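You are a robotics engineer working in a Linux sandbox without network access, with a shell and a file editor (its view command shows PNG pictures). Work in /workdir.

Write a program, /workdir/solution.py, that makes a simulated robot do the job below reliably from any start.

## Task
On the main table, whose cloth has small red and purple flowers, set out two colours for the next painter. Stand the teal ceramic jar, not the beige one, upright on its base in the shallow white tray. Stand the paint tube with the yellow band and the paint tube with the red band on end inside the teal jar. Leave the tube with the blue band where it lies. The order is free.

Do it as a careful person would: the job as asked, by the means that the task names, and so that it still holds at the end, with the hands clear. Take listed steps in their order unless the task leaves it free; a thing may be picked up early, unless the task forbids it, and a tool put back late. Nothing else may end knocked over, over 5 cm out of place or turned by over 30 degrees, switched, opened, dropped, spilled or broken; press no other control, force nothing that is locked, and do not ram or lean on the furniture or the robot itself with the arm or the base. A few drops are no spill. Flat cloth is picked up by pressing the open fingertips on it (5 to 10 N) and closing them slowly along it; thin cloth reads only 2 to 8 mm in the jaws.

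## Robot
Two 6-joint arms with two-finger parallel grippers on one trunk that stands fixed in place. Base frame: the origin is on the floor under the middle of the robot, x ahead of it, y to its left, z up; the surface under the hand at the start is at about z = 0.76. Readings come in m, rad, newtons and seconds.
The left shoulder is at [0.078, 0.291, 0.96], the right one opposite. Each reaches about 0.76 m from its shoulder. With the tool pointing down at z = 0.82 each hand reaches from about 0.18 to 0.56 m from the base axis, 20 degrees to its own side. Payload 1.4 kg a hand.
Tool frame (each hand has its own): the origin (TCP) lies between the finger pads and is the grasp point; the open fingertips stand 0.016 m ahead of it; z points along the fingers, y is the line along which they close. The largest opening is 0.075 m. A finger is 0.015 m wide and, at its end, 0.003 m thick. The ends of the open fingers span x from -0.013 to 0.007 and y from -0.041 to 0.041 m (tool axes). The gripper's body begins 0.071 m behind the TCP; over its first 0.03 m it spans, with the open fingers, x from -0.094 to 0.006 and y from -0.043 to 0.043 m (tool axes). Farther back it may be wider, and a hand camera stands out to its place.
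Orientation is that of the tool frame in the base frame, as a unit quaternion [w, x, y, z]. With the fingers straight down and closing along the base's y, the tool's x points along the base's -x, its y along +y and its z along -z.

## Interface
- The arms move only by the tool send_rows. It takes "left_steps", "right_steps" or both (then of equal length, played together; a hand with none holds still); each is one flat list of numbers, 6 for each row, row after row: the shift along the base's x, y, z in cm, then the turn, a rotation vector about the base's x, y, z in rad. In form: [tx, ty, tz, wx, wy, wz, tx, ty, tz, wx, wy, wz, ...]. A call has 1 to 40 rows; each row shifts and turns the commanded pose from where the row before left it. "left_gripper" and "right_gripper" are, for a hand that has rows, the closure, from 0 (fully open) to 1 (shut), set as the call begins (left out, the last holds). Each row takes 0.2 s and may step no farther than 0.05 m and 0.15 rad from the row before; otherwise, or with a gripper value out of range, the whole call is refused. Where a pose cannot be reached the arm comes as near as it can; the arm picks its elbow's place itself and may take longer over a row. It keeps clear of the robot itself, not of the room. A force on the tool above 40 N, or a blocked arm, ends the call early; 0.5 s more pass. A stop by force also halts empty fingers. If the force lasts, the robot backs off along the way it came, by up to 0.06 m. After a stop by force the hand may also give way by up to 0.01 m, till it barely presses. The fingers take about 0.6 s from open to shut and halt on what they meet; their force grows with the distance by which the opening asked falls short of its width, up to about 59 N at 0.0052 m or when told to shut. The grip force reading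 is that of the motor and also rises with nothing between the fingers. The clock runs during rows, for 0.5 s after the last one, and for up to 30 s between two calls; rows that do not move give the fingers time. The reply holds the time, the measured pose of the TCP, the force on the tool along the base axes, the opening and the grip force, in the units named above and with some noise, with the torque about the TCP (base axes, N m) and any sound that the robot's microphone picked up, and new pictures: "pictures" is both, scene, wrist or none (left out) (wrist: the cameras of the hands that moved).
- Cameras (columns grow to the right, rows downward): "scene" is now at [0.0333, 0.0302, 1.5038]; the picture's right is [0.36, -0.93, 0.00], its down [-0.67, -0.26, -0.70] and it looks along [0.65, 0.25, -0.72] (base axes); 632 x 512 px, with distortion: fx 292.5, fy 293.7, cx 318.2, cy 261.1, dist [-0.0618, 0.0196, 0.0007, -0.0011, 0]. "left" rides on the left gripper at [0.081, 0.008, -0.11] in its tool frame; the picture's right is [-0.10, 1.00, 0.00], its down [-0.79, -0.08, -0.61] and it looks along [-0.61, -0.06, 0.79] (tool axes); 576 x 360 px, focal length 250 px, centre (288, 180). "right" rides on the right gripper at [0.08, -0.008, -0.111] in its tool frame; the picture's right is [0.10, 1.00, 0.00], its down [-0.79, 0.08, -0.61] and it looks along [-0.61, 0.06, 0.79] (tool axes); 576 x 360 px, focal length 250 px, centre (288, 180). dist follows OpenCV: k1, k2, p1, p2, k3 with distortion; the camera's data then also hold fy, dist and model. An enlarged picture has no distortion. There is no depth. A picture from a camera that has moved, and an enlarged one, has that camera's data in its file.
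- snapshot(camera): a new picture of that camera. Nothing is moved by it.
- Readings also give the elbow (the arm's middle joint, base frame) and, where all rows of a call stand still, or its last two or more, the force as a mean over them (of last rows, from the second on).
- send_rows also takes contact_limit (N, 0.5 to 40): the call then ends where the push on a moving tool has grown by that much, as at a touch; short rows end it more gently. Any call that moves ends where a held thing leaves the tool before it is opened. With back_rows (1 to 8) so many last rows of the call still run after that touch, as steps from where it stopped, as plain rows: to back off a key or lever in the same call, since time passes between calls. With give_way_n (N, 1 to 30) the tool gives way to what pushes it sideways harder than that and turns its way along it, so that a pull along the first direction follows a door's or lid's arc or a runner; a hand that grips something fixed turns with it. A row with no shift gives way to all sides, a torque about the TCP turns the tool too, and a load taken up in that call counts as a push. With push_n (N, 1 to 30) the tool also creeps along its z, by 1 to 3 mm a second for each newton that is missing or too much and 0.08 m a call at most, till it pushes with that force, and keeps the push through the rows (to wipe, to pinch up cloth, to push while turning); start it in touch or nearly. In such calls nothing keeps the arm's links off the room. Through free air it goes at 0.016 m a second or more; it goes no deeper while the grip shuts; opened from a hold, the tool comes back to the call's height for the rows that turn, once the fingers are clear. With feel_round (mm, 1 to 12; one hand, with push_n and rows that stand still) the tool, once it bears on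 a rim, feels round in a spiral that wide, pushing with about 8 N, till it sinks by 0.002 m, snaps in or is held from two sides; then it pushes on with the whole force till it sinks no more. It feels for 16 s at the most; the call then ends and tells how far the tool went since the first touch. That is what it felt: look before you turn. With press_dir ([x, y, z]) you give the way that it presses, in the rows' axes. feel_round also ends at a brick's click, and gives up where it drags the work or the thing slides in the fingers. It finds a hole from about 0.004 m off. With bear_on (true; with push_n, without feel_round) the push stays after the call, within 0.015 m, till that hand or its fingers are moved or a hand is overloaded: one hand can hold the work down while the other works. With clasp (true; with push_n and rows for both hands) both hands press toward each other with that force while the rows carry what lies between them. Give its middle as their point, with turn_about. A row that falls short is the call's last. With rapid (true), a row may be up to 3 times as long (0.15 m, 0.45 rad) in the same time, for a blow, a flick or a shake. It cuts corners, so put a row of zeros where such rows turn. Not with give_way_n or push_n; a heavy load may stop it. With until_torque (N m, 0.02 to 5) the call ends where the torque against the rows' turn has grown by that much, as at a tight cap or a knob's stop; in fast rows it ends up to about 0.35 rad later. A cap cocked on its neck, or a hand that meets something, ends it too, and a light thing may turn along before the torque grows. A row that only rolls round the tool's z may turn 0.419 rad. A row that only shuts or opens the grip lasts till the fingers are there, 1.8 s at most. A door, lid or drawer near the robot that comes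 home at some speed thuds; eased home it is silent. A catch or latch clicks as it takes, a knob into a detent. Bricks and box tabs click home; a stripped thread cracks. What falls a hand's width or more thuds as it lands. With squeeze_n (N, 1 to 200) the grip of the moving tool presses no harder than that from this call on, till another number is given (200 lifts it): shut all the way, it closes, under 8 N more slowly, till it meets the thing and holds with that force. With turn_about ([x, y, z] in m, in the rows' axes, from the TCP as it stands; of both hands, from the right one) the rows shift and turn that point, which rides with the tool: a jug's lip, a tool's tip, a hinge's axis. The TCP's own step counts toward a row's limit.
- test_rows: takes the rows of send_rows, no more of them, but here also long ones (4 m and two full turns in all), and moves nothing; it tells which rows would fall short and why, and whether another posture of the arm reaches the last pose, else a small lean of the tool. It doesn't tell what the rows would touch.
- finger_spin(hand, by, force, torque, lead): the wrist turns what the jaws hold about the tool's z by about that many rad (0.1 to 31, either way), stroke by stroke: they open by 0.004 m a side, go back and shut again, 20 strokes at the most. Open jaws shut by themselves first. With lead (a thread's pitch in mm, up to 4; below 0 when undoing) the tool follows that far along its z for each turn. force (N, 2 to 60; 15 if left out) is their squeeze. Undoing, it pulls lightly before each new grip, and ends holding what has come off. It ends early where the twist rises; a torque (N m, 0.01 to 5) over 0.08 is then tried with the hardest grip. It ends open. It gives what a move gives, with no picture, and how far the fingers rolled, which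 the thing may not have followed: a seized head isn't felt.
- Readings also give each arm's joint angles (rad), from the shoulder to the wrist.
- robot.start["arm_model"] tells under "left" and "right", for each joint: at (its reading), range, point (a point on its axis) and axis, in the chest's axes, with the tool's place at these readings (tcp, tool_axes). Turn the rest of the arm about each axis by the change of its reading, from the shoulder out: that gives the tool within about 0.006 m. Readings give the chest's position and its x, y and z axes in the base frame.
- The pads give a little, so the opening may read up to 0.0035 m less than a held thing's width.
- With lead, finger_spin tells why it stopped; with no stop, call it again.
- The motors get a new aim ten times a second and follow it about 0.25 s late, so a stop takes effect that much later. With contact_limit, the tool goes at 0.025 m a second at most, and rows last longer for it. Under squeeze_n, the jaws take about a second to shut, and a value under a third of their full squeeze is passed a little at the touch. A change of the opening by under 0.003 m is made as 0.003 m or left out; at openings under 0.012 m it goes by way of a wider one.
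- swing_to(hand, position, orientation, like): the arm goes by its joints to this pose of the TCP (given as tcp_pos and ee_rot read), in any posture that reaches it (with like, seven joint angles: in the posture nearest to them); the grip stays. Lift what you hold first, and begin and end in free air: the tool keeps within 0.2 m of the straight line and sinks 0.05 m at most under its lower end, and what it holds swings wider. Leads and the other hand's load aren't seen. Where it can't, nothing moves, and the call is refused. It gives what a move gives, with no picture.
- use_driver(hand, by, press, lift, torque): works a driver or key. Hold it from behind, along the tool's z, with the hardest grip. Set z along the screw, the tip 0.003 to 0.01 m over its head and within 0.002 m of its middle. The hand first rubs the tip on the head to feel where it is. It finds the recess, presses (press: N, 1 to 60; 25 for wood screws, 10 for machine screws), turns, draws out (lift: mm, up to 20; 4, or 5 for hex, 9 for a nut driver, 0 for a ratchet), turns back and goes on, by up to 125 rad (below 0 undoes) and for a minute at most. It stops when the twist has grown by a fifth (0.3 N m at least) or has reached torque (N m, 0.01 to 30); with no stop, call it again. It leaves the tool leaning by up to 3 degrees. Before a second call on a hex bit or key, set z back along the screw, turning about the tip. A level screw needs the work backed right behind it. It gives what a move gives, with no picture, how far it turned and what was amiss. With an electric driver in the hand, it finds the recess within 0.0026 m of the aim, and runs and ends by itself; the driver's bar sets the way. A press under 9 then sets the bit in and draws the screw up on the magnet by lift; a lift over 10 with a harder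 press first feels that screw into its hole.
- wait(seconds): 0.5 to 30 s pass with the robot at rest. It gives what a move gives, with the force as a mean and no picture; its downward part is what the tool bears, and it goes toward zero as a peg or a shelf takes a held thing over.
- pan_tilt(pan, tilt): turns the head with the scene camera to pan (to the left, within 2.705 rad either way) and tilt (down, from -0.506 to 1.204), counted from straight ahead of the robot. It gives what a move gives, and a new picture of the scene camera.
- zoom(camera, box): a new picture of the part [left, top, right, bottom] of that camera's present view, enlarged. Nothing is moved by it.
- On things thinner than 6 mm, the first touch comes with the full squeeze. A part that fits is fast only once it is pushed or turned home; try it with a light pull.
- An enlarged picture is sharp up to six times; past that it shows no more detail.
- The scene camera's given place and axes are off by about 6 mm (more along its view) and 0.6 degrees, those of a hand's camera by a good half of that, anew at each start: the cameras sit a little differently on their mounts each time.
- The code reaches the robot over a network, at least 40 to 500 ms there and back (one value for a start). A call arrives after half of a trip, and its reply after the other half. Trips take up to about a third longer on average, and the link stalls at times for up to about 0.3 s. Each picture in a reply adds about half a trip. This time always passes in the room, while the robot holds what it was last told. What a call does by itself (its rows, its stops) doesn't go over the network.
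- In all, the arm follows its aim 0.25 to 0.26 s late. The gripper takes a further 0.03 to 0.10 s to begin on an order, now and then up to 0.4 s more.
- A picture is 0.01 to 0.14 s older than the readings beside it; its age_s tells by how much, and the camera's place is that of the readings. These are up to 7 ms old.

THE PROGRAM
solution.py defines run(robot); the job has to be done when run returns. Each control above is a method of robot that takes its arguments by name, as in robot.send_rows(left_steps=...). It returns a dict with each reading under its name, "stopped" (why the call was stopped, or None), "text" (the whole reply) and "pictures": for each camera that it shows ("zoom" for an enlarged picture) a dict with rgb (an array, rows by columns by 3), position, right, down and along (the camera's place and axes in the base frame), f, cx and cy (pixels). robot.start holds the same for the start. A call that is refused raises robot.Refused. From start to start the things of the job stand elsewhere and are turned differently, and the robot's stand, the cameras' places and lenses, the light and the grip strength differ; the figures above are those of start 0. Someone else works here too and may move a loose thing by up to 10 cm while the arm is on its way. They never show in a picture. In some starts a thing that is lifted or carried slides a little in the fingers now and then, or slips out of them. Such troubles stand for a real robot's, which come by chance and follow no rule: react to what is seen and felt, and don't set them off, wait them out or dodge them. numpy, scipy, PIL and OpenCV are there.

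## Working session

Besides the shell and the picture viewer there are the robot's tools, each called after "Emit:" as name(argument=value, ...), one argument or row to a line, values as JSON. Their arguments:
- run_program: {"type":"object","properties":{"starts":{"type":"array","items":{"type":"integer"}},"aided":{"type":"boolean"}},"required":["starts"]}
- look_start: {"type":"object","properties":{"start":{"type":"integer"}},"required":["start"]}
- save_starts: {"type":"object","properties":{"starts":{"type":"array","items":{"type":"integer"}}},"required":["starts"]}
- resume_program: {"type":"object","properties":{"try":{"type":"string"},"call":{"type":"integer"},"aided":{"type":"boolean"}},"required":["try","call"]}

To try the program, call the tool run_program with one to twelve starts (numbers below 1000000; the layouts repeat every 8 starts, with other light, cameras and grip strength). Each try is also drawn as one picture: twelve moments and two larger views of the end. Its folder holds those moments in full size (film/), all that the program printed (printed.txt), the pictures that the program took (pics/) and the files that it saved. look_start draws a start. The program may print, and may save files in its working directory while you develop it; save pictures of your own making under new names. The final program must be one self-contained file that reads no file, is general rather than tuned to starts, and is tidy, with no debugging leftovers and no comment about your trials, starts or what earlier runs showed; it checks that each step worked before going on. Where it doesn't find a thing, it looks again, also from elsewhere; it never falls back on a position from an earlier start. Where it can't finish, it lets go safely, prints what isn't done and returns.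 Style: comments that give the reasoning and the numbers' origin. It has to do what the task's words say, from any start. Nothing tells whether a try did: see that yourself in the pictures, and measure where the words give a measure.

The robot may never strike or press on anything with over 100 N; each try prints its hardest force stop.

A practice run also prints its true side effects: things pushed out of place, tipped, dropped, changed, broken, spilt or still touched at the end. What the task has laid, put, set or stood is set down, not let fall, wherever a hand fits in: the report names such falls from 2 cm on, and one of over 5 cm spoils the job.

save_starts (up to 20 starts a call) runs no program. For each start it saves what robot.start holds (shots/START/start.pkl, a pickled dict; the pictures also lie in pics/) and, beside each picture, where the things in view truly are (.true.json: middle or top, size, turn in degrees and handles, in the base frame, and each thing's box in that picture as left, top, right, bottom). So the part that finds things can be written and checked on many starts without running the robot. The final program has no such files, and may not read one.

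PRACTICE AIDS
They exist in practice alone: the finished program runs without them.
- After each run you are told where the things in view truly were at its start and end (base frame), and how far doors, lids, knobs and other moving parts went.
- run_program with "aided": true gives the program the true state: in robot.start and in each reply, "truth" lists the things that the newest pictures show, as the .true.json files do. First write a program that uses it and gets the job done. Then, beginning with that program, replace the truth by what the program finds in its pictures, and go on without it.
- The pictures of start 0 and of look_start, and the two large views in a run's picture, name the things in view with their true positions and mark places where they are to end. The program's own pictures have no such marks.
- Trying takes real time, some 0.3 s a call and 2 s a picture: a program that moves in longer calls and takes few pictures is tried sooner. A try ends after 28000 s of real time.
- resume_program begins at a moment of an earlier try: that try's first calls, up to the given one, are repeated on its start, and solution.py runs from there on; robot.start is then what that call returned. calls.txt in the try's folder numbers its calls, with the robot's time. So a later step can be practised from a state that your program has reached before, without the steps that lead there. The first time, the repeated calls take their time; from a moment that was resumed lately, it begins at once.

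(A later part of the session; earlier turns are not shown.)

```bash
cd /workdir && sed -n 380,720p src/e_job.py
```

```text
    def see_held_tube(self, arm):
        """Fits the tube in the air, to the pictures of the head and of the hand that holds it."""
        tube, whole = arm.load, self.hand_view(arm)
        tube.pose = before = arm.tool() @ arm.hold
        views = [self.scene(tube.middle(), 0.08),
                 self.hand_closeup(arm, whole, tube.middle(), 0.09)]
        found = [(0.0, before)]
        # It may have slid along its axis, or swung about the line between the pads.
        for swing, slide in itertools.product(deg([0, -20, 20]), (0, -0.012, 0.012)):
            pivot = Pose(TIP) @ Pose(R=turn([0, swing, 0])) @ Pose(-TIP)
            tube.pose = arm.tool() @ pivot @ arm.hold @ Pose([slide, 0, 0])
            tube.fit(views, (0.01, 0.01, 0.01, 0.15, 0.15, 0.15), 0.012)
            if abs(arm.off_middle(tube)) < 0.005:      # a true fit lies between the pads
                found.append((tube.quality, tube.pose))
                if tube.quality > 0.6:
                    break
        quality, tube.pose = max(found, key=lambda f: f[0])
        print("  in air", round(quality, 2), len(found), np.round(1000 * tube.pose.minus(before)[:3], 1), np.round(np.degrees(tube.pose.minus(before)[3:]), 1), bool(whole.matches), arm.width, arm.grip_force, (1000 * arm.off_middle(tube)).round(1))
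        if quality < 0.45 or arm.grip_force < 2.5:
            arm.sure = False
            raise Retry(f"the {tube.name} is not as it should be in the fingers")
        arm.take(tube)
        return whole

    def lay_tube(self, arm, picker):
        """Lays the held tube on the free cloth before the robot, pointing away from picker.

        Held askew or by its end it has to go down aslant, or the hand would meet the table.
        """
        tube, hand = arm.load, np.vstack([finger_points(0.04), BODY])
        spots = [np.array([x, y, 0]) for y in (-0.04, 0.04, -0.12, 0.12) for x in (0.39, 0.43)]
        ways = [(slope, 0) for slope in range(-48, 49, 8)]
        ways += itertools.product((15, 30), (90, -90))      # on edge
        for (slope, roll), swing, spot in itertools.product(
                deg(sorted(ways, key=lambda way: abs(way[0]))),
                deg([0, 30, -30, 60, -60, 90, -90, 135, -135, 180]), spots):
            pose = (tube.lying(spot, picker.azimuth(spot) + np.pi + swing)
                    @ Pose(R=turn([0, -slope, 0]) @ turn([roll, 0, 0])))
            pose = pose.moved(UP * (TABLE + 0.002 - pose(tube.corners())[:, 2].min()))
            goal = pose @ arm.hold.inv()
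            if (goal(hand)[:, 2].min() > TABLE and arm.reaches(goal)
                    and arm.reaches(goal.moved(UP * 0.06))
                    and self.clearance(goal(arm.points_at_risk())) > 0.025):
                break
        else:
            raise Retry(f"there is no room to lay the {tube.name} down")
        print("  lay", np.degrees([slope, roll, swing]).round(), spot)
        self.travel({arm: goal.moved(UP * 0.06)})
        self.hand_view(arm)
        self.settle(arm, goal, 0.003, step=0.008, tries=3)
        tube.pose, arm.load = pose, None
        self.grip(arm, 0.04)
        self.back_off(arm)

    @staticmethod
    def shoulder_grip(rake, flip, short=0.0):
        """The pose, in the tube's frame, that holds it from the cap's end by its shoulder.

        One finger is under the tube and one on top; flip (1 or -1) tells which. Their tips go
        12 mm past the shoulder, about as far as they are wide, unless they stop short of that.
        """
        R = np.c_[[0, -flip, 0], flip * UP, [-1, 0, 0]] @ turn([0, -rake, 0])
        # The hand is so high that the lower finger all but touches the shoulder.
        tips = [Tube.SHOULDER - 0.012 + short, 0, CRADLE / 2 - Tube.RADIUS - 0.001]
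        return Pose(tips - R @ TIP, R)

    def offer(self, giver, taker):
        """A pose of the tube, aslant on its crimp, that suits both arms, and the taker's grip.

        Raked by 25 degrees the fingers fit the jar's mouth best; a far jar asks for more.
        """
        spot = self.jar.pose(UP * 0.09)
        for rake in deg(np.arange(25, 44, 2)):
            R = tool_axes(taker.azimuth(spot), rake)
            if taker.reaches(Pose(spot - R @ TIP, R), 0.7):
                break
        giving_hand = giver.hold.inv()(np.vstack([finger_points(0.046), BODY]))
        for flip in (taker.sign, -taker.sign):
            grip = self.shoulder_grip(rake, flip)
            gap = cKDTree(giving_hand).query(grip(BODY))[0].min()
            print("  hands", flip, gap)
            if gap < 0.015:
                continue
            hands = np.vstack([giving_hand, grip(np.vstack([finger_points(CRADLE), BODY]))])
            # The slope keeps the taker's wrist off the table; both arms reach these spots easily.
            for slope, swing, x, y in itertools.product(deg([28, 36]), (0.0, 0.4, -0.4),
                                                        (0.42, 0.37), (-0.04, 0.04, -0.12)):
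                foot = np.array([x, y * taker.sign, TABLE + Tube.REST * np.cos(slope)])
                yaw = taker.azimuth(foot) + np.pi + swing
                pose = Pose(foot, turn(UP * yaw) @ turn([0, -slope, 0]))
                if (self.clearance(pose(hands)) > 0.03 and pose(hands)[:, 2].min() > TABLE + 0.015
                        and giver.reaches(pose @ giver.hold.inv(), 0.8)
                        and all(taker.reaches(pose @ self.shoulder_grip(rake, flip, short), 0.8)
                                for short in (0, 0.07))):
                    print("  offer", np.degrees([rake, slope]).round(), flip, swing, x, y)
                    return pose, (rake, flip)
        return None

    def hand_over(self, giver, taker, offered, style):
        """The other hand takes the tube from its end: only so does it reach the jar's floor.

        Two hands' squeezes together would burst it. So the giver leans it from the cloth onto
        the taker's lower finger, and lets go before the taker shuts.
        """
        tube = giver.load
        self.travel({giver: offered.moved(UP * 0.035) @ giver.hold.inv()})
        self.see_held_tube(giver)
        for _ in range(4):
            before = tube.pose.p[2]
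            self.settle(giver, offered @ giver.hold.inv(), 0.0015, 0.008, tries=3)
            self.see_held_tube(giver)
            print("  foot", (1000 * (tube.pose.p - offered.p)).round(1))
            # A foot that sinks no more is on the cloth, whatever its height seems to be.
            if tube.pose.p[2] < offered.p[2] + 0.0015 or tube.pose.p[2] > before - 0.0003:
                break
            offered = Pose([*tube.pose.p[:2], offered.p[2] - 0.0005], tube.pose.R)
        leaning = tube.pose

        def cradle(short=0.0):
            # The giver hides the band from this side; the cap shows a shift, but no turn.
            tube.pose, whole = leaning, self.hand_view(taker)
            tube.fit([self.hand_closeup(taker, whole, tube.pose([Tube.SHOULDER, 0, 0]), 0.06)],
                     (0.002, 0.002, 0.002, 0, 0, 0), 0.006)
            print("  cap", round(tube.quality, 2), (1000 * (tube.pose.p - leaning.p)).round(1), bool(whole.matches))
            if tube.quality < 0.25:
                raise Retry(f"the {tube.name} has shifted in the fingers")
            return tube.pose @ self.shoulder_grip(*style, short)

        # The tips stop 40 mm and then 8 mm before the cap; over 5 mm off, they would strike it.
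        self.travel({taker: leaning @ self.shoulder_grip(*style, 0.07)}, **taker.opening(CRADLE))
        if self.settle(taker, cradle(0.038), 0.002, 0.008) > 0.005:
            raise Retry("the hand does not get to its place")
        self.home_in(taker, cradle, 0.002)
        giver.load = None
        self.grip(giver, 0.046)
        self.pinch(taker, tube, 2 * Tube.RADIUS + 0.002)
        self.back_off(giver)
        self.park(giver)
        self.rise(taker, 0.04)

    def hanging(self, arm, foot, lean):
        """The tool's pose that has the held tube's flat end at foot, and its cap to one side.

        High up, where the arm's reach is shorter, the cap has to lean to the robot as well.
        """
        azimuth = arm.azimuth(foot)
        for back in deg(np.arange(0, 30, 2)):
            R = tool_axes(azimuth, deg(25))
            axis = turn(UP * azimuth) @ [-np.tan(back), np.tan(lean), 1]
            R = aligning(R @ arm.hold.R[:, 0], axis) @ R
            pose = Pose(foot - R @ arm.hold.p, R)
            if arm.reaches(pose, 0.7):
                return pose
        raise Retry("the jar is out of reach")

    def into_jar(self, arm, height):
        """The tool's pose on the way down into the jar, with the tube so high above its floor.

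        The first tube's foot comes down in the middle, so that it leans little on whichever
        wall it tips to. The second's passes halfway between that foot and the other wall.
        The tube leans as it must for the fingers to end in the middle of the mouth.
        """
        jar, left = self.jar, heading(arm.azimuth(self.jar.pose.p) + np.pi / 2)
        aside = -np.copysign(0.016, (self.caps[0] - jar.pose.p) @ left) if self.caps else 0.0
        foot = jar.pose(UP * (Jar.FLOOR + GAP))
        hand = np.vstack([finger_points(arm.width + 0.005), arm.hold(arm.load.corners())])
        shifts = np.array(list(itertools.product(*[np.arange(-0.025, 0.025, 0.001)] * 2, [0])))
        lean, shift = 0.0, np.zeros(3)
        # Shift the hand to where it is clearest of the wall, then lean the foot back to its place.
        for _ in range(3):
            lean += (shift @ left - aside) / Jar.HEIGHT
            points = self.hanging(arm, foot, lean)(hand) - jar.pose.p
            points = points[points[:, 2] < Jar.HEIGHT + 0.003]
            excess = norm((points + shifts[:, None])[..., :2], axis=2) - jar.radius(points[:, 2])
            shift = shifts[excess.max(1).argmin()]
        print("  aim", np.degrees(lean).round(1), (1000 * shift).round(), round(1000 * excess.max(1).min() + 3, 1))
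        return self.hanging(arm, foot + shift + UP * (height - GAP), lean)

    def insert(self, arm):
        """Lowers the held tube into the jar by stages, each aimed by a new look, and lets go."""
        tube, jar = arm.load, self.jar
        self.see_held_tube(arm)
        self.travel({arm: self.into_jar(arm, Jar.HEIGHT + 0.035)})
        for height, within in ((Jar.HEIGHT + 0.008, 0.006), (0.07, 0.003), (0.04, 0.002),
                               (GAP, 0.003)):
            known = jar.pose
            # Lower down, the jar hides the tube.
            view = self.see_held_tube(arm) if height > 0.05 else self.hand_view(arm)
            quality = jar.fit([view], ON_TABLE, 0.01)
            print("  jar", round(quality, 2), (1000 * (jar.pose.p - known.p)).round(1), bool(view.matches))
            if quality < 0.25:
                jar.pose, arm.sure = known, False      # the tube is laid down for a new look
                raise Retry("the jar is not where it was")
            self.settle(arm, self.into_jar(arm, height), within, 0.008, tries=3)
        self.hand_view(arm)      # the way out starts from the hand's true place
        print("  foot", (1000 * ((arm.tool() @ arm.hold).p - jar.pose.p)).round(1))
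        print("  hold", (1000 * arm.hold([Tube.SHOULDER, 0, 0])).round(1), arm.hold.R[:, 0])
        self.inside.append(tube)
        tube.pose = arm.load = None
        self.grip(arm, arm.width + 0.005)
        self.rise(arm, 0.07, 0.008)

    def fetch_tube(self, tube):
        """Picks a tube up as the handover needs it; failing that, in any way that is open."""
        taker = self.nearest_arm(self.jar)
        best = (0.0, None, None)
        for arm, reverse in itertools.product((self.other(taker), taker), (False, True)):
            gap, style = self.choose_tube_grip(arm, tube, reverse)
            best = max(best, (gap, style, arm), key=lambda b: b[0])
            if gap > 0.004:
                break
        _, style, arm = best
        if style is None:
            raise Retry(f"no hand can get at the {tube.name}")
        self.pick_tube(arm, tube, style)
        return arm

    def stand_tube(self, holder):
        """Brings the held tube into the jar, or else lays it where it can be gripped better."""
        taker = self.nearest_arm(self.jar)
        giver = self.other(taker)
        if not holder.sure:
            return self.lay_tube(holder, giver)
        by_its_end = holder.hold.R[2, 0] < -0.7      # the cap points up the fingers
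        if not by_its_end:
            offer = holder is giver and self.offer(giver, taker)
            if not offer:
                return self.lay_tube(holder, giver)
            self.hand_over(giver, taker, *offer)
            holder = taker
        self.insert(holder)

    # ------------------------------------------------------------ the whole

    def holder(self):
        return next((arm for arm in self.arms if arm.load), None)

    def jar_placed(self):
        return self.jar.pose is not None and self.in_tray(self.jar.pose.p, Jar.FOOT)

    def take_stock(self):
        """Notes which tubes are in the jar: those not on the table, if it shows as many caps."""
        gone = [tube for tube in self.tubes if tube.pose is None]
        self.caps = self.look_into_jar() if gone else []
        if len(self.caps) < len(gone):       # one may have fallen where the head does not see it
            gone = [tube for tube in gone if not self.look_from_hands(tube)]
        self.inside = sorted(gone, key=lambda tube: tube not in self.inside)[:len(self.caps)]

    def step(self):
        """Looks at the table and does the next thing. True if there is nothing left to do."""
        if not self.calibrated:
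            return self.calibrate()
        holder = self.holder()
        if holder:
            return self.jar_to_tray(holder) if holder.load is self.jar else self.stand_tube(holder)
        self.park()
        self.survey(self.table_views())
        for thing in (self.tray, self.jar):
            if thing.pose is None and not self.look_from_hands(thing):
                raise Retry(f"the {thing.name} is not to be seen")
        if not self.jar_placed():
            return self.move_jar()
        self.take_stock()
        for tube in self.tubes:
            if tube.pose is not None:
                return self.stand_tube(self.fetch_tube(tube))
        if len(self.inside) < len(self.tubes):
            raise Retry("a tube is seen neither on the table nor in the jar")
        return True

    def recover(self):
        """After a setback: notes what has slipped, and brings the hands out into free air."""
        self.note(self.robot.wait(seconds=1.0))
        for arm in self.arms:
            print("  recover", arm.side, arm.load and arm.load.name, arm.width, arm.grip_force, arm.tool().p)
            if arm.load and not arm.holds():
                arm.load.pose = arm.load = None
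            # A tube that has slid to a slacker hold is laid down: tightening may crush it.
            arm.sure = arm.sure and arm.grip_force > 3
            if not arm.load and arm.width < 0.03:
                self.grip(arm, min(arm.width + 0.02, 0.03))
        for arm in sorted(self.arms, key=lambda arm: arm.load is not None):
            tool = arm.tool().p
            if arm.load is self.jar:
                continue
            if not arm.load and norm(tool - self.other(arm).tool().p) < 0.12:
                self.back_off(arm)
            elif arm.load and norm((tool - self.jar.pose.p)[:2]) < Jar.TOP:      # in the jar
                for height in (0.07, Jar.HEIGHT + 0.008, Jar.HEIGHT + 0.035):
                    if (arm.tool() @ arm.hold).p[2] < TABLE + height:
                        self.settle(arm, self.into_jar(arm, height), 0.008, tries=3)
            elif tool[2] < TABLE + (0.06 if arm.load else Jar.HEIGHT + 0.04):
                self.rise(arm, 0.04 if arm.load else 0.07)
            if not arm.load:
                self.park(arm)

    def let_go(self):
        """Sets down whatever is held and takes the hands away."""
        holder = self.holder()
        if holder and holder.load is self.jar:
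            self.put_jar_back(holder)
        elif holder:
            self.lay_tube(holder, holder)
        self.park()
        return True

    def persist(self, action, rounds):
        """Repeats an action, recovering from its setbacks, till it tells that it is through."""
        setbacks, shaken = [], True
        for _ in range(rounds):
            try:
                if shaken and self.calibrated:
                    self.recover()
                shaken = False
                if action():
                    return True
            # The last two come from a picture that defeats a fit.
            except (Retry, self.robot.Refused, ValueError, cv2.error) as trouble:
                print("Setback:", trouble)
                setbacks.append(str(trouble))
                shaken = True
                if setbacks.count(str(trouble)) == PATIENCE:
                    break
        return False

    def work(self):
        if self.persist(self.step, STEPS):
            print("Done: the teal jar stands in the tray, with both tubes in it.")
            return
        self.persist(self.let_go, PATIENCE)
        undone = [] if self.jar_placed() else ["the teal jar is not in the tray"]
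        undone += [f"the {t.name} is not in the jar" for t in self.tubes if t not in self.inside]
        print("Not done:", "; ".join(undone) or "the last check of the jar")


def run(robot):
    Job(robot).work()
```

```bash
cd /workdir && cat t70.py src/z_dev.py show.sh; ls runs/091 | head -20; ls runs/091/* | head -40
```

```text
from dv import *
import glob,re,sys
for run in sorted(sum([glob.glob('runs/'+p+'*') for p in sys.argv[1:]],[])):
    try: txt=open(run+'/out.txt').read().split('\n'); L=load(run)
    except Exception: continue
    for k,l in enumerate(txt):
        if l.startswith('  width'):
            c=int(l.split('[')[-1][:-1]); tl=[x for x in txt[:k] if x.startswith('  tilt')][-1].split(); ms=[x for x in txt[:k] if x.startswith('  miss')]
            mz=re.findall(r'-?\d+\.\d*',ms[-1])[:3] if ms else ''
            seq=[];end=''
            for i in range(c,len(L)):
                n,kw,r=L[i]
                if n!='send_rows' or 'left_steps' not in kw: continue
                if i>c and 'left_gripper' in kw: break
                seq.append((r['left_width']*1000,r['left_tcp_pos']))
                if r['stopped']:
                    end+=' STOP '+r['stopped'][11:18]+('SLIP' if 'held' in r['stopped'] else 'blocked')+f"/{len(kw['left_steps'])//6}"
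                    if 'held' in r['stopped']: break
            hd=[x for x in txt[k:k+6] if x.startswith('  head')]
            if hd:
                v=[float(x) for x in re.findall(r'-?\d+\.\d*',hd[0])][-6:]; hd=f'h{(v[2]-0.76)*1000:.0f} tilt{np.degrees(np.arccos(min(v[5],1))):.0f}'
            lift=max(s[1][2] for s in seq)-seq[0][1][2]
            if lift>0.025 or 'SLIP' in end: print(run[5:],f't{tl[1]} d{float(tl[4])*1000:.0f} mz{mz[2]} F{L[c][2]["left_finger_force"]:.0f}',' '.join(f'{s[0]:.1f}' for s in seq[:8]),hd or '',end)


_run = run
def run(robot):
    import pickle, traceback, sys, io
    np.set_printoptions(precision=4, suppress=True, linewidth=150)
    old = pickle.load(open(f"/workdir/runs/{RESUME[0]}/log.pkl", "rb"))[:RESUME[1] + 1] if RESUME else []
    log = [("start", {}, old[0][2] if old else robot.start)]
    class Rec:
        start = log[0][2]; Refused = robot.Refused
        def __getattr__(self, name):
            def call(**kw):
                if len(log) < len(old):
                    assert old[len(log)][0] == name, (len(log), name)
                    r = old[len(log)][2]
                else: r = getattr(robot, name)(**kw)
                log.append((name, kw, r)); return r
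            return call
    fits = []; plain = Thing.fit
    def fit(self, views, slack, search=0.008):
        b = self.pose; q = plain(self, views, slack, search)
        fits.append(dict(call=len(log) - 1, name=self.name, views=[(v.rgb, v.K, v.pose.p, v.pose.R) for v in views], before=(b.p, b.R), after=(self.pose.p, self.pose.R), slack=slack, search=search, q=q, by=sys._getframe(1).f_code.co_name))
        return q
    Thing.fit = fit
    calibrate = Job.calibrate
    def skipping(self):
        calibrate(self)
        while RESUME and RESUME[2] and len(log) < len(old):
            name, kw, r = old[len(log)]; log.append((name, kw, r))
            if "left_width" in r: self.note(r)
            for arm in self.arms:
                for row in np.reshape(kw.get(arm.side + "_steps", []), (-1, 6)):
                    arm.command = arm.command.plus(row / [100, 100, 100, 1, 1, 1])
                    if r["stopped"] or "out of reach" in r["text"]: arm.command = arm.reading
    Job.calibrate = skipping
    out = sys.stdout; buf = io.StringIO()
    class Tee:
        def write(self, s): buf.write(s if s != "\n" else f"   [{len(log)-1}]\n")
        def flush(self): pass
    sys.stdout = Tee()
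    try: _run(Rec())
    except Exception as e: print("  ", [f"{f.name}:{f.lineno}" for f in traceback.extract_tb(e.__traceback__)]); print(repr(e))
    sys.stdout = out
    open("out.txt", "w").write(buf.getvalue()); log[0][1]["fits"] = fits; pickle.dump(log, open("log.pkl", "wb"))
    print("\n".join(l for l in buf.getvalue().split("\n") if not l.startswith("  ") )[-700:])
# show.sh RUN FROM TO
grep -v "route\|hands\|offer\|guess" runs/$1/out.txt | sed 's/; the commanded.*one)*//' | awk -v a=$2 -v b=$3 '{n=$NF; gsub(/[][]/,"",n); if (n+0>=a && n+0<=b) print}' | cut -c1-190ls: cannot access 'runs/091': No such file or directory
ls: cannot access 'runs/091/*': No such file or directory
```

```bash
cd /workdir && cat src/b_view.py src/c_things.py
```

```text
# ---------------------------------------------------------------- pictures

BACKWARDS = cv2.INTER_LINEAR | cv2.WARP_INVERSE_MAP     # a warp given from result to source


class View:
    """A picture without distortion, and the pose of its camera (right, down, along)."""

    def __init__(self, picture):
        axes = np.c_[picture["right"], picture["down"], picture["along"]]
        self.pose = Pose(picture["position"], Rotation.from_matrix(axes).as_matrix())
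        # OpenCV counts from the middle of the first pixel, the camera's data from its corner.
        self.K = np.array([[picture["f"], 0, picture["cx"] - 0.5],
                           [0, picture.get("fy", picture["f"]), picture["cy"] - 0.5],
                           [0, 0, 1]])
        self.rgb = np.ascontiguousarray(picture["rgb"])
        if picture.get("dist") is not None:
            self.rgb = cv2.undistort(self.rgb, self.K, np.array(picture["dist"], float))
        self.size = self.rgb.shape[1::-1]
        self.cues = {}
        self.matches = None      # the cloth's points and their pixels, once it is located by them

    def project(self, points):
        d = (np.asarray(points) - self.pose.p) @ self.pose.R @ self.K.T
        return d[..., :2] / np.maximum(d[..., 2:], 1e-3)

    def shows(self, pixels, border=0):
        return np.all((pixels >= border) & (pixels <= np.array(self.size) - 1 - border), axis=-1)

    def rays(self, pixels):
        pixels = np.asarray(pixels, float)
        ones = np.ones(pixels.shape[:-1] + (1,))
        return np.concatenate([pixels, ones], -1) @ np.linalg.inv(self.K).T @ self.pose.R.T

    def at_height(self, pixels, z):
        d = self.rays(pixels)
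        return self.pose.p + d * (z - self.pose.p[2]) / d[..., 2:]

    def homography(self, z):
        """From (x, y) on the level plane at height z to pixels."""
        return self.K @ self.pose.R.T @ np.c_[[1, 0, 0], [0, 1, 0], UP * z - self.pose.p]

    def cue(self, name):
        """How much each pixel shows a colour, 0 to about 1, whatever the light."""
        if not self.cues:
            rgb = cv2.GaussianBlur(self.rgb.astype(np.float32), (0, 0), 0.8)
            # The bright, nearly grey pixels are cloth or wall: they give white.
            flat = rgb[::4, ::4].reshape(-1, 3)
            low, high = flat.min(1), flat.max(1)
            pale = flat[(low >= np.percentile(low, 70)) & (high < 1.35 * low + 5)]
            rgb /= np.median(pale, 0) if len(pale) > 50 else np.percentile(high, 90)
            r, g, b = cv2.split(rgb)
            top = rgb.max(2)
            scale = np.maximum(top, 0.3)          # no colour is read from dark noise
            self.cues = {"red": (r - np.maximum(g, b) - np.abs(g - b)) / scale,
                         "yellow": (np.minimum(r, g) - b - np.abs(r - g)) / scale,
                         "blue": (b - np.maximum(r, g)) / scale,
                         "teal": (np.minimum(g, b) - r) / scale / 0.2,      # it is a dull colour
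                         "black": 1 - top / 0.6}
            self.cues = {k: np.clip(c, 0, 1) for k, c in self.cues.items()}
            self.cues["white"] = rgb.min(2)
            # Where the jar's glaze mirrors something white it is hardly teal, but still dark.
            self.cues["glaze"] = 0.6 * (self.cues["teal"] + np.clip(1 - rgb.min(2), 0, 0.6))
        return self.cues[name]

    def sample(self, name, pixels):
        """A cue's values at pixels; 0 outside the picture."""
        grid = np.clip(pixels, -99, 9999).astype(np.float32).reshape(-1, pixels.shape[-2], 2)
        return cv2.remap(self.cue(name), grid, None, cv2.INTER_LINEAR).reshape(pixels.shape[:-1])

    def blobs(self, name, level):
        """Middles and areas (pixels) of the patches of a colour."""
        mask = cv2.morphologyEx((self.cue(name) > level).astype(np.uint8), cv2.MORPH_CLOSE,
                                np.ones((5, 5), np.uint8))
        _, _, stats, middles = cv2.connectedComponentsWithStats(mask)
        return zip(middles[1:], stats[1:, cv2.CC_STAT_AREA])

    def pixel_size(self, point):
        return (point - self.pose.p) @ self.pose.R[:, 2] / self.K[0, 0]


def vertex(a, b, c):
    """Where the parabola through three equally spaced values peaks, from the middle one."""
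    return np.clip((a - c) / (2 * (a - 2 * b + c) - 1e-9), -0.5, 0.5)


class Cloth:
    """A flat map of the flowered cloth, by which a hand's camera finds its true pose."""

    # Cells of 1 mm, from 0.15 to 1.15 m ahead and 0.65 m to each side: what the hands can see.
    CELLS = np.array([[0, 0.001, 0.15], [0.001, 0, -0.65], [0, 0, 1]])
    SIZE = (1300, 1000)

    def __init__(self, views):
        self.map = np.zeros(self.SIZE[::-1], np.float32)
        self.known = np.zeros(self.SIZE[::-1], np.uint8)
        for view in views:
            grey = view.cue("white")
            warped, inside = (self.from_above(view, a, TABLE) for a in (grey, np.ones_like(grey)))
            # Pictures fade into each other over 20 cells, so that seams make no false corners.
            blend = cv2.distanceTransform((inside > 0.999).astype(np.uint8), cv2.DIST_L2, 3) / 20
            blend = np.where(self.known, np.minimum(blend, 1), blend > 0)
            self.map += blend * (warped - self.map)
            self.known |= inside > 0.999

    @classmethod
    def from_above(cls, view, image, z):
        return cv2.warpPerspective(image, view.homography(z) @ cls.CELLS, cls.SIZE, flags=BACKWARDS)

    def cut_out(self, view, points):
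        """Forgets the part of the map that a thing hides in view: it is not flat cloth."""
        shadow = view.at_height(view.project(points), TABLE)
        cells = np.c_[shadow[:, :2], np.ones(len(shadow))] @ np.linalg.inv(self.CELLS).T
        cv2.fillConvexPoly(self.known, cv2.convexHull(cells[:, :2].astype(np.int32)), 0)

    def match(self, view, scale, half, reach):
        """Points of the cloth, and the pixels at which view shows them.

        In the picture shrunk by scale, patches that span half pixels each way are looked for
        up to reach pixels from where the map has them.
        """
        back = np.linalg.inv(view.homography(TABLE) @ self.CELLS)
        expected, known = (cv2.warpPerspective(a, back, view.size, flags=BACKWARDS)
                           for a in (self.map, self.known.astype(np.float32)))
        rays = view.rays(np.dstack(np.meshgrid(*map(np.arange, view.size))))
        known *= rays[..., 2] < -0.2 * norm(rays, axis=2)    # not at a grazing angle
        seen, expected, known = (
            cv2.resize(a, None, fx=scale, fy=scale, interpolation=cv2.INTER_AREA)
            for a in (view.cue("white"), expected, known))
        usable = cv2.erode((known > 0.99).astype(np.uint8), np.ones((2 * half + 1,) * 2, np.uint8),
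                           borderValue=0)
        corners = cv2.goodFeaturesToTrack(expected, 250, 0.02, 0.8 * half, mask=usable,
                                          blockSize=half)
        pairs = []
        for x, y in [] if corners is None else corners[:, 0].astype(int):
            x0, y0 = max(x - half - reach, 0), max(y - half - reach, 0)
            score = cv2.matchTemplate(seen[y0:y + half + reach + 1, x0:x + half + reach + 1],
                                      expected[y - half:y + half + 1, x - half:x + half + 1],
                                      cv2.TM_CCOEFF_NORMED)
            _, best, _, (i, j) = cv2.minMaxLoc(score)
            if best > 0.75 and 0 < i < score.shape[1] - 1 and 0 < j < score.shape[0] - 1:
                pairs.append([[x, y], [x0 + half + i + vertex(*score[j, i - 1:i + 2]),
                                       y0 + half + j + vertex(*score[j - 1:j + 2, i])]])
        pairs = (np.reshape(pairs, (-1, 2, 2)) + 0.5) / scale - 0.5
        return view.at_height(pairs[:, 0], TABLE), pairs[:, 1]

    def locate(self, view):
        """Puts view.pose right. Returns the matches, or None if too little cloth shows."""
        guess, trial = view.pose, copy.copy(view)

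        def misfit(step):
            # The readings' worst error, 2 cm and 6 degrees, counts like a pixel.
            trial.pose = guess.plus(step)
            return np.r_[(trial.project(points) - pixels).ravel(), step[:3] / 0.02, step[3:] / 0.1]

        # The first search spans 56 px, which is 12 degrees; then the fine ones follow.
        for scale, half, reach in ((0.5, 10, 28), (1, 13, 7), (1, 13, 3)):
            points, pixels = self.match(trial, scale, half, reach)
            if len(points) >= 8 and scale < 1:
                warp, agree = cv2.findHomography(trial.project(points), pixels, cv2.RANSAC, 3.0)
                if warp is None:
                    return None
                points, pixels = points[agree.ravel() > 0], pixels[agree.ravel() > 0]
            if len(points) < 8:
                return None
            step = least_squares(misfit, trial.pose.minus(guess), loss="cauchy",
                                 f_scale=0.5 / scale ** 2, x_scale=[1, 1, 1, 4, 4, 4]).x
            good = norm(misfit(step)[:-6].reshape(-1, 2), axis=1) < 1.2
        # A few matches, or some within a third of the picture, cannot tell a shift from a turn.
        if good.sum() < 20 or np.ptp(pixels[good, 0]) < 200:
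            return None
        view.pose = trial.pose
        return points[good], pixels[good]


# ---------------------------------------------------------------- the things

def along_outline(corners, count):
    """Points spread evenly along a closed outline."""
    closed = np.vstack([corners, corners[:1]])
    run = np.r_[0, np.cumsum(norm(np.diff(closed, axis=0), axis=1))]
    at = np.linspace(0, run[-1], count, endpoint=False)
    return np.stack([np.interp(at, run, c) for c in closed.T], 1)


def silhouette(points, pixels, count):
    hull = cv2.convexHull(pixels.astype(np.float32), returnPoints=False).ravel()
    return along_outline(points[hull], count)


class Thing:
    """A rigid shape with a pose, which is fitted to the colour edges in pictures."""

    SEARCH = 0.008    # how far off a first guess of the pose may be
    GLARE = 0.0       # a gap this wide in its colour is a highlight, not an edge
    pose = None
    # The share of the outline in view at which an edge was found. A thing in plain sight has
    # 0.6 or more; less has to do where a hand hides part of it.
    quality = 0.0

    def outlines(self, view):
        """Yields (cue, closed outline in the thing's frame, which of its points to use)."""
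        raise NotImplementedError

    def level(self, pose):
        """The like pose in which it rests on the cloth."""
        return Pose([*pose.p[:2], TABLE], turn(UP * bearing(pose.R[:, 0])))

    def edges(self, view, reach):
        """Looks across the outline, up to reach metres each way, for the cue's edge."""
        size = max(view.pixel_size(self.pose.p), 1e-4)
        # Highlights mislead only a wide search; closing them blurs the edge for a fine one.
        glare = int(self.GLARE / size) // 2 * 2 + 1 if reach > 0.003 else 1
        reach = int(np.clip(reach / size, 2, 60))
        steps = np.arange(-reach - 4, reach + 5)
        wider = np.arange(steps[0] - glare, steps[-1] + glare + 1)
        for cue, points, use in self.outlines(view):
            pixels = view.project(self.pose(points))
            ahead = np.roll(pixels, -1, 0) - np.roll(pixels, 1, 0)
            outward = np.c_[ahead[:, 1], -ahead[:, 0]] / (norm(ahead, axis=1)[:, None] + 1e-9)
            outward *= np.sign(cv2.contourArea(pixels.astype(np.float32), oriented=True))
            lines = pixels[:, None] + wider[:, None] * outward[:, None]
            use = use & view.shows(pixels, 5)
            profile = grey_closing(view.sample(cue, lines), (1, glare))
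            lines, profile = lines[:, glare:-glare], profile[:, glare:-glare]
            # The fall of the cue over four pixels; of two edges the nearer is preferred.
            fall = profile[:, :-4] - profile[:, 4:] + profile[:, 1:-3] - profile[:, 3:-1]
            fall *= view.shows(lines[:, 4:]) * (1 - 0.4 * (steps[2:-2] / (reach + 2)) ** 2)
            row, k = np.arange(len(fall)), fall[:, 1:-1].argmax(1) + 1
            offset = steps[k + 2] + vertex(fall[row, k - 1], fall[row, k], fall[row, k + 1])
            found = pixels + offset[:, None] * outward
            # An edge against something black may be a finger in front: it counts less.
            weight = np.where(view.sample("black", found + 4 * outward) > 0.35, 0.35, 1.0)
            hit = use & (fall[row, k] > 0.2)
            yield points[hit], found[hit], outward[hit], weight[hit], use.sum()

    def fit(self, views, slack, search=0.008):
        """Fits the pose to edges that lie up to `search` metres from where it has them.

        slack: how far it may be expected to shift and turn, along and about the base axes.
        """
        start, slack = self.pose, np.array(slack, float) + 1e-9
        x = np.zeros(6)

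        def gaps(pose):
            return np.concatenate([((view.project(pose(points)) - found) * outward).sum(1)
                                   * view.pixel_size(start.p)
                                   for view, points, found, outward, _, _ in edges])

        def misfit(x):
            # Cauchy's loss, so that false and hidden edges have little say.
            gap = gaps(start.plus(x * slack)) / (0.25 * reach)
            return np.r_[weight * np.sign(gap) * np.sqrt(np.log1p(gap ** 2)), 0.5 * x]

        self.quality = 0.0
        # The search narrows to little more than a pixel of the head's pictures.
        for reach in np.geomspace(search, 0.0015, 5):
            edges = [(view,) + e for view in views for e in self.edges(view, reach)]
            if sum(len(e[1]) for e in edges) < 12:
                self.pose = start
                return 0.0
            weight = np.concatenate([e[4] for e in edges])
            x = least_squares(misfit, x, method="lm", max_nfev=100).x
            self.pose = start.plus(x * slack)
        self.quality = (np.abs(gaps(self.pose)) < 0.0012).sum() / sum(e[5] for e in edges)
        return self.quality


ON_TABLE = (0.03, 0.03, 0, 0, 0, 0.5)      # slack of a thing that rests on a level top


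class Jar(Thing):
    """The teal jar; origin under the middle of its base, z along its axis.

    The sizes are measured in enlarged pictures.
    """

    HEIGHT, FLOOR = 0.131, 0.004
    TOP, FOOT = 0.043, 0.0355      # outer radii
    WEIGHT = 4.0      # N, by how far it makes the arm sag
    SEARCH, GLARE = 0.02, 0.008
    name = "teal jar"

    def corners(self):
        return np.vstack([ring(self.FOOT, 0.001), ring(self.TOP, self.HEIGHT)])

    def outlines(self, view):
        corners = self.corners()
        outline = silhouette(corners, view.project(self.pose(corners)), 120)
        yield "glaze", outline, np.ones(120, bool)
        # Seen from above, the near rim parts the dark inside from the paler outside.
        eye, rim = self.pose.inv()(view.pose.p), ring(self.TOP - 0.0015, self.HEIGHT, 60)
        if eye[2] - self.HEIGHT > 0.3 * norm(eye[:2]):
            yield "glaze", rim, rim[:, :2] @ unit(eye[:2]) > 0.4 * self.TOP

    def radius(self, height):
        return np.interp(height, (0, self.HEIGHT), (self.FOOT, self.TOP))

    def surface(self):
        return np.vstack([ring(self.radius(z), z) for z in np.linspace(0, self.HEIGHT, 24)])

    def middle(self):
        return self.pose(UP * self.HEIGHT / 2)

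    def guesses(self, view):
        """Poses at the teal patches that are roughly as large as the jar."""
        for pixel, area in view.blobs("teal", 0.45):
            spot = view.at_height(pixel, TABLE + self.HEIGHT / 2)
            if 0.3 < area * view.pixel_size(spot) ** 2 / (2 * self.TOP * self.HEIGHT) < 2:
                yield Pose(spot - UP * self.HEIGHT / 2)

    def caps(self, view):
        """Where a picture from above shows the caps of tubes that stand inside it."""
        # The level of the caps, as seen from straight above, in cells of 0.5 mm.
        x, y, z = self.pose(UP * (self.FLOOR + np.mean(Tube.CAP)))
        cells = view.homography(z) @ [[0.0005, 0, x - 0.05], [0, 0.0005, y - 0.05], [0, 0, 1]]
        grey, teal = (cv2.warpPerspective(image, cells, (200, 200), flags=BACKWARDS)
                      for image in (view.rgb.mean(2, np.float32), view.cue("teal")))
        grey = np.log(cv2.GaussianBlur(grey, (0, 0), 0.8) + 4)      # it is dim in there
        slope = np.dstack(np.gradient(grey))
        slope /= norm(slope, axis=2, keepdims=True) + 0.015
        # A cap has a dark edge all round, 14 cells out. Shadows have only arcs, and are teal.
        score = -0.2 * cv2.blur(teal, (17, 17))
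        for outward in ring(1, 0, 32)[:, :2]:
            edge = np.clip(slope @ outward, 0, 1) ** 4
            score += np.max([np.roll(edge, -np.rint(r * outward).astype(int), (0, 1))
                             for r in range(12, 17)], 0) / 32
        caps = (score > 0.5) & (np.hypot(*np.mgrid[-100:100, -100:100]) < self.TOP / 0.0005)
        caps = cv2.dilate(caps.astype(np.uint8), np.ones((9, 9)))
        return [np.array([x, y, z]) + np.r_[cell - 100, 0] * 0.0005
                for cell in cv2.connectedComponentsWithStats(caps)[3][1:]]


class Tube(Thing):
    """A paint tube; origin in the middle of its crimped end, x to the cap, y along the crimp.

    The sizes are measured in enlarged pictures. The body is round at the shoulder and
    flattens evenly into the crimp.
    """

    BAND, SHOULDER, CAP = (0.043, 0.0663), 0.084, (0.0895, 0.102)      # places along x
    RADIUS, CAP_RADIUS = 0.011, 0.007
    CRIMP = (0.017, 0.001)           # half its width and thickness
    REST, SLOPE = 0.005, deg(4)      # lying, it rests on its shoulder and its crimp

    def __init__(self, colour):
        self.colour, self.name = colour, colour + " tube"

    def section(self, s, angles=np.linspace(0, 2 * np.pi, 48, endpoint=False)):
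        wide, thick = (np.interp(s, (0.004, self.SHOULDER), (c, self.RADIUS)) for c in self.CRIMP)
        return np.c_[np.full(len(angles), s), wide * np.cos(angles), thick * np.sin(angles)]

    def cap(self):
        return np.vstack([ring(self.CAP_RADIUS, s, 16)[:, [2, 0, 1]] for s in self.CAP])

    def corners(self):
        return np.vstack([self.section(0), self.section(self.SHOULDER), self.cap()])

    def surface(self):
        return np.vstack([self.section(s)[::3] for s in np.linspace(0, self.SHOULDER, 18)]
                         + [self.cap()])

    def middle(self):
        return self.pose([np.mean(self.BAND), 0, 0])

    def outlines(self, view):
        """The side of the band that faces the camera, and the cap; white on white has no edge."""
        near, far = (self.section(s) for s in self.BAND)
        normal = np.cross(np.roll(near + far, -1, 0) - np.roll(near + far, 1, 0), far - near)
        facing = ((self.pose.inv()(view.pose.p) - near) * normal).sum(1) > 0
        if 8 < facing.sum() < len(facing):
            first = np.flatnonzero(facing & ~np.roll(facing, 1))[0]
            arc = (first + np.arange(facing.sum())) % len(facing)
            yield (self.colour, along_outline(np.vstack([near[arc], far[arc[::-1]]]), 60),
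                   np.ones(60, bool))
        # The cap has a clear edge only where it stands out past the body.
        cap = silhouette(self.cap(), view.project(self.pose(self.cap())), 36)
        body = view.project(self.pose(self.corners()[:96])).astype(np.float32)
        body = cv2.convexHull(body)
        yield "black", cap, np.array([cv2.pointPolygonTest(body, tuple(p), True) < -2
                                      for p in view.project(self.pose(cap))])

    def lying(self, spot, yaw):
        """The pose of a tube that lies with its band at spot, the cap towards yaw."""
        R = turn(UP * yaw) @ turn([0, -self.SLOPE, 0])
        return Pose([*(spot - R[:, 0] * np.mean(self.BAND))[:2], TABLE + self.REST], R)

    def level(self, pose):
        return self.lying(pose([np.mean(self.BAND), 0, 0]), bearing(pose.R[:, 0]))

    def guesses(self, view):
        """Poses at band-sized patches of its colour that have a label and a cap in line."""
        # Points on the upper side: the band, the white label on both sides of it, the cap.
        top = np.linspace(0.25, 0.75, 5) * np.pi
        band = np.vstack([self.section(s, top) for s in (0.047, 0.055, 0.062)])
        label = np.vstack([self.section(s, top) for s in (0.012, 0.03, 0.072, 0.078)])
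        cap = np.c_[np.linspace(0.093, 0.101, 5), np.zeros(5), np.zeros(5)]
        # Glare splits the band at a high level, flowers join it at a low one: try both.
        for pixel, area in [b for level in (0.28, 0.48) for b in view.blobs(self.colour, level)]:
            spot = view.at_height(pixel, TABLE + 0.013)
            if 0.25 < area * view.pixel_size(spot) ** 2 / 0.025 ** 2 < 1.5:
                poses = [self.lying(spot, yaw) for yaw in deg(np.arange(0, 360, 5))]
                black, white, colour = (
                    view.sample(cue, view.project([p(points) for p in poses])).clip(0, most).mean(1)
                    for cue, points, most in (("black", cap, 0.6), ("white", label, 0.9),
                                              (self.colour, band, 0.5)))
                best = np.argmax(black + white + colour)
                if black[best] > 0.3 and white[best] > 0.55 and colour[best] > 0.3:
                    yield poses[best]


class Tray(Thing):
    """The white tray; origin under its middle, x along its length.

    White on white, it is known by its rim: a thin bright line above shaded walls.
    The sizes are those of that line, measured in enlarged pictures.
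    """

    HALF, HEIGHT, FLOOR = np.array([0.0981, 0.0681]), 0.025, 0.003
    INSIDE = np.array([0.09, 0.06])      # half the floor's length and width
    SEARCH = 0.012
    name = "white tray"

    def corners(self):
        x, y = self.HALF + 0.002
        return np.array(list(itertools.product((-x, x), (-y, y), (0, self.HEIGHT))))

    def surface(self):
        rim = along_outline(self.corners()[[1, 3, 7, 5]], 140)
        return np.vstack([rim - UP * drop for drop in (0, 0.008, 0.016)])

    def middle(self):
        return self.pose(UP * self.HEIGHT / 2)

    def rim(self, count):
        """Points on the straight parts of the rim, and the outward direction at each."""
        points, outward = [], []
        for axis, sign in itertools.product((0, 1), (-1, 1)):
            side = np.full((count, 3), self.HEIGHT)
            side[:, axis] = sign * self.HALF[axis]
            side[:, 1 - axis] = np.linspace(-1, 1, count) * (self.HALF[1 - axis] - 0.015)
            points.append(side)
            outward.append(np.tile(sign * np.eye(3)[axis], (count, 1)))
        return np.vstack(points), np.vstack(outward)

    def edges(self, view, reach):
        """Looks across the rim for a line that is brighter than what lies 3 mm to each side."""
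        points, outward = self.rim(25)
        step = 0.0005
        offsets = np.arange(-round(reach / step) - 7, round(reach / step) + 8) * step
        lines = view.project(self.pose(points[:, None] + offsets[:, None] * outward[:, None]))
        profile = view.sample("white", lines)
        ridge = profile[:, 6:-6] - np.maximum(profile[:, :-12], profile[:, 12:])
        row, k = np.arange(len(ridge)), ridge[:, 1:-1].argmax(1) + 1
        found = lines[row, k + 6]
        across = view.project(self.pose(points + 0.001 * np.cross(UP, outward)))
        across -= view.project(self.pose(points))
        normal = np.c_[across[:, 1], -across[:, 0]] / (norm(across, axis=1)[:, None] + 1e-9)
        use = view.shows(found, 5)
        hit = use & (ridge[row, k] > 0.03)
        yield points[hit], found[hit], normal[hit], np.ones(hit.sum()), use.sum()

    def guesses(self, view):
        """The best places for a rectangle of thin bright lines with a plain inside."""
        grey = Cloth.from_above(view, view.cue("white"), TABLE + self.HEIGHT)
        ridge = cv2.morphologyEx(grey, cv2.MORPH_TOPHAT, np.ones((7, 7), np.uint8))
        ink = cv2.morphologyEx(grey, cv2.MORPH_BLACKHAT, np.ones((15, 15), np.uint8))
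        ridge, ink = (cv2.resize(np.minimum(a / 0.12, 1), None, fx=0.25, fy=0.25,
                                 interpolation=cv2.INTER_AREA) for a in (ridge, ink))
        points = self.rim(60)[0]
        inside = np.array(list(itertools.product(*(np.arange(0.025 - h, h - 0.025, 0.003)
                                                   for h in self.HALF), [0])))
        found = []
        for yaw in deg(np.arange(0, 180, 3)):
            score = 0
            for image, where, sign in ((ridge, points, 1), (ink, inside, -1)):
                kernel = np.zeros((65, 65), np.float32)      # cells of 4 mm
                cells = np.rint(where @ turn(UP * yaw).T / 0.004).astype(int) + 32
                kernel[cells[:, 0], cells[:, 1]] = 1
                score = score + sign * cv2.filter2D(image, -1, kernel / kernel.sum())
            _, best, _, cell = cv2.minMaxLoc(score)
            spot = Cloth.CELLS @ [4 * cell[0] + 1.5, 4 * cell[1] + 1.5, 1]
            found.append((best, Pose([spot[0], spot[1], TABLE], turn(UP * yaw))))
        for _, pose in sorted(found, key=lambda f: -f[0])[:3]:
            yield pose
```

```bash
cd /workdir && ls runs | tail -30; R=$(ls runs | grep '^091' | grep 72); echo $R; bash show.sh $R 20 75; cat dv.py t54.py
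```

```text
088_start54
088_start55
088_start56
088_start57
088_start58
089_start50
090_start59
090_start60
090_start61
090_start62
090_start63
090_start64
090_start65
090_start66
090_start67
090_start68
090_start69
090_start70
091_start71
091_start72
091_start73
091_start74
091_start75
091_start76
091_start77
091_start78
091_start79
091_start80
091_start81
091_start82
091_start72
  survey tea [778. 161. 826.] 12 0.80; whi [579. 160. 772.] 90 0.93; yel [515. -50. 769.] -174 0.96; red [516. -99. 769.] 178 0.99; blu [ 516. -148.  769.] 171 0.96;   [21]
  tilt 66 0.013 0.62 0.0164 0.0   [21]
  jar seen 0.86 [-0.7 -0.1  1.2] True 1.239   [23]
  tilt 65 0.014 0.62 0.0173 0.0   [23]
  jar seen 0.89 [ 1.7 -2.3  0. ] False 1.244   [25]
  tilt 65 0.014 0.62 0.0173 0.0   [25]
  jar seen 0.89 [-4.6 -1.1 -0.6] False 0.59   [27]
  tilt 65 0.014 0.62 0.0173 0.0   [27]
  jar seen 1.0 [-0.2  0.4  0.7] False 0.654   [29]
  miss [0.5 1.7 0. ]   [29]
  width 0.0075 59.5   [30]
  survey tea [727. 166. 826.] 2 0.73; whi [579. 160. 772.] 91 0.97; yel [515. -50. 769.] -174 0.96; red [516. -99. 769.] 179 0.99; blu [ 516. -148.  769.] 171 0.98;   [46]
  tilt 55 0.017 0.8 0.0267 0.0   [46]
  jar seen 0.92 [-0.1 -0.1  1.1] True 1.576   [48]
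  tilt 53 0.017 0.8 0.0282 0.0   [48]
  jar seen 0.95 [ 1.2 -0.1  0.6] True 1.272   [50]
  tilt 53 0.017 0.8 0.0282 0.0   [50]
  jar seen 0.92 [ 1.5 -1.1  0.6] True 0.688   [52]
  tilt 55 0.017 0.8 0.0267 0.0   [52]
  jar seen 1.0 [ 1.6 -1.   1.6] True 0.855   [56]
  miss [-1.5  1.1  6. ]   [56]
  width 0.0102 59.2   [57]
  stopped stopped in row 4 (left hand): the arm was blocked   [60]
Setback: a move ended early (stopped in row 4 (left hand): the arm was blocked   [60]
  recover left teal jar 0.0102 59.3 [0.7314 0.2067 0.8995]   [61]
  recover right None 0.0751 0.1 [ 0.2514 -0.4715  0.999 ]   [61]
  held 0.94 0.0102   [62]
  head 0.68 [0.7137 0.1752 0.7873] [-0.0211 -0.0536  0.9983]   [63]
  held 0.95 0.0102   [67]
  head 0.7 [0.5802 0.1591 0.7984] [0.0195 0.0143 0.9997]   [68]
  tray 0.82 [0.5695 0.1593 0.76  ]   [68]
  down [-10.   3.  -2.   3.  27.  -2.]   [71]
  anchored [-14.   2. -26. -56.  79.  -2.]   [74]
import pickle,numpy as np,cv2
import clean as S
from clean import *
np.set_printoptions(precision=4,suppress=True,linewidth=190)
def draw(view,things,im=None,col=(255,0,255)):
    im=view.rgb.copy() if im is None else im
    for t in things:
        if t.pose is None: continue
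        if isinstance(t,Tray): L=[t.rim(25)[0]]
        else: L=[o[1][o[2]] for o in t.outlines(view)]
        if isinstance(t,Tube): L.append(t.section(0))
        for P in L:
            for u,v in view.project(t.pose(P)): cv2.circle(im,(int(round(u*4)),int(round(v*4))),3,col,-1,shift=2)
    return im
def grey(a): return np.dstack([(np.clip(a,0,1)*255).astype(np.uint8)]*3)
def save(name,ims,cols=3,scale=1.0):
    h=max(i.shape[0] for i in ims); w=max(i.shape[1] for i in ims); rows=-(-len(ims)//cols)
    M=np.zeros((rows*h,cols*w,3),np.uint8)
    for k,i in enumerate(ims): M[k//cols*h:k//cols*h+i.shape[0],k%cols*w:k%cols*w+i.shape[1]]=i
    cv2.imwrite(name,cv2.resize(M,None,fx=scale,fy=scale,interpolation=cv2.INTER_AREA)[...,::-1])
def load(run): return pickle.load(open(run+'/log.pkl','rb'))
def pic(L,i):
    p=L[i][2]['pictures']; return View(p[list(p)[0]])
class Replay:
    Refused=RuntimeError
    def __init__(s,L): s.L=L; s.start=L[0][2]; s.i=0
    def __getattr__(s,name):
        def call(**kw):
            s.i+=1
            if s.i>=len(s.L) or s.L[s.i][0]!=name: raise StopIteration(f'{s.i} {name}')
            return s.L[s.i][2]
        return call
def calibrated(L):
    J=Job(Replay(L)); J.calibrate(); return J
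def sview(J,L,i):
    p=L[i][2]['pictures']; return J.scene_view(p[list(p)[0]])
def mkview(rgb,K,p,R):
    v=View.__new__(View); v.rgb,v.K,v.pose,v.size,v.cues=rgb,K,Pose(p,R),rgb.shape[1::-1],{}; return v
def mkthing(name): return Jar() if 'jar' in name else Tray() if 'tray' in name else Tube(name.split()[0])
def fits(run): return load(run)[0][1]['fits']
def showfit(f,k=-1):
    v=mkview(*f['views'][k]); t=mkthing(f['name']); t.pose=Pose(*f['before']); im=draw(v,[t],col=(255,255,0)); t.pose=Pose(*f['after']); return draw(v,[t],im)
from dv import *
import sys
L=load('runs/'+sys.argv[1]); side=sys.argv[4]; a=Arm(L[0][2],side); cmd=a.command
for i in range(1,int(sys.argv[3])+1):
    n,kw,r=L[i]
    if n=='send_rows':
        for row in np.reshape(kw.get(side+'_steps',[]),(-1,6)): cmd=cmd.plus(row/[100,100,100,1,1,1])
        a.read(r)
        if r['stopped'] or 'out of reach' in r['text']: cmd=a.reading
        if i>=int(sys.argv[2]) and side+'_steps' in kw:
            print(i,len(kw[side+'_steps'])//6,(1000*a.reading.p).round(1),'lead',(1000*cmd.minus(a.reading)).round(),a.q.round(3),(a.inverse(cmd,a.q)[0]-a.q).round(3),r[side+'_force'],r['stopped'] or '')
print(a.low,a.high)
```

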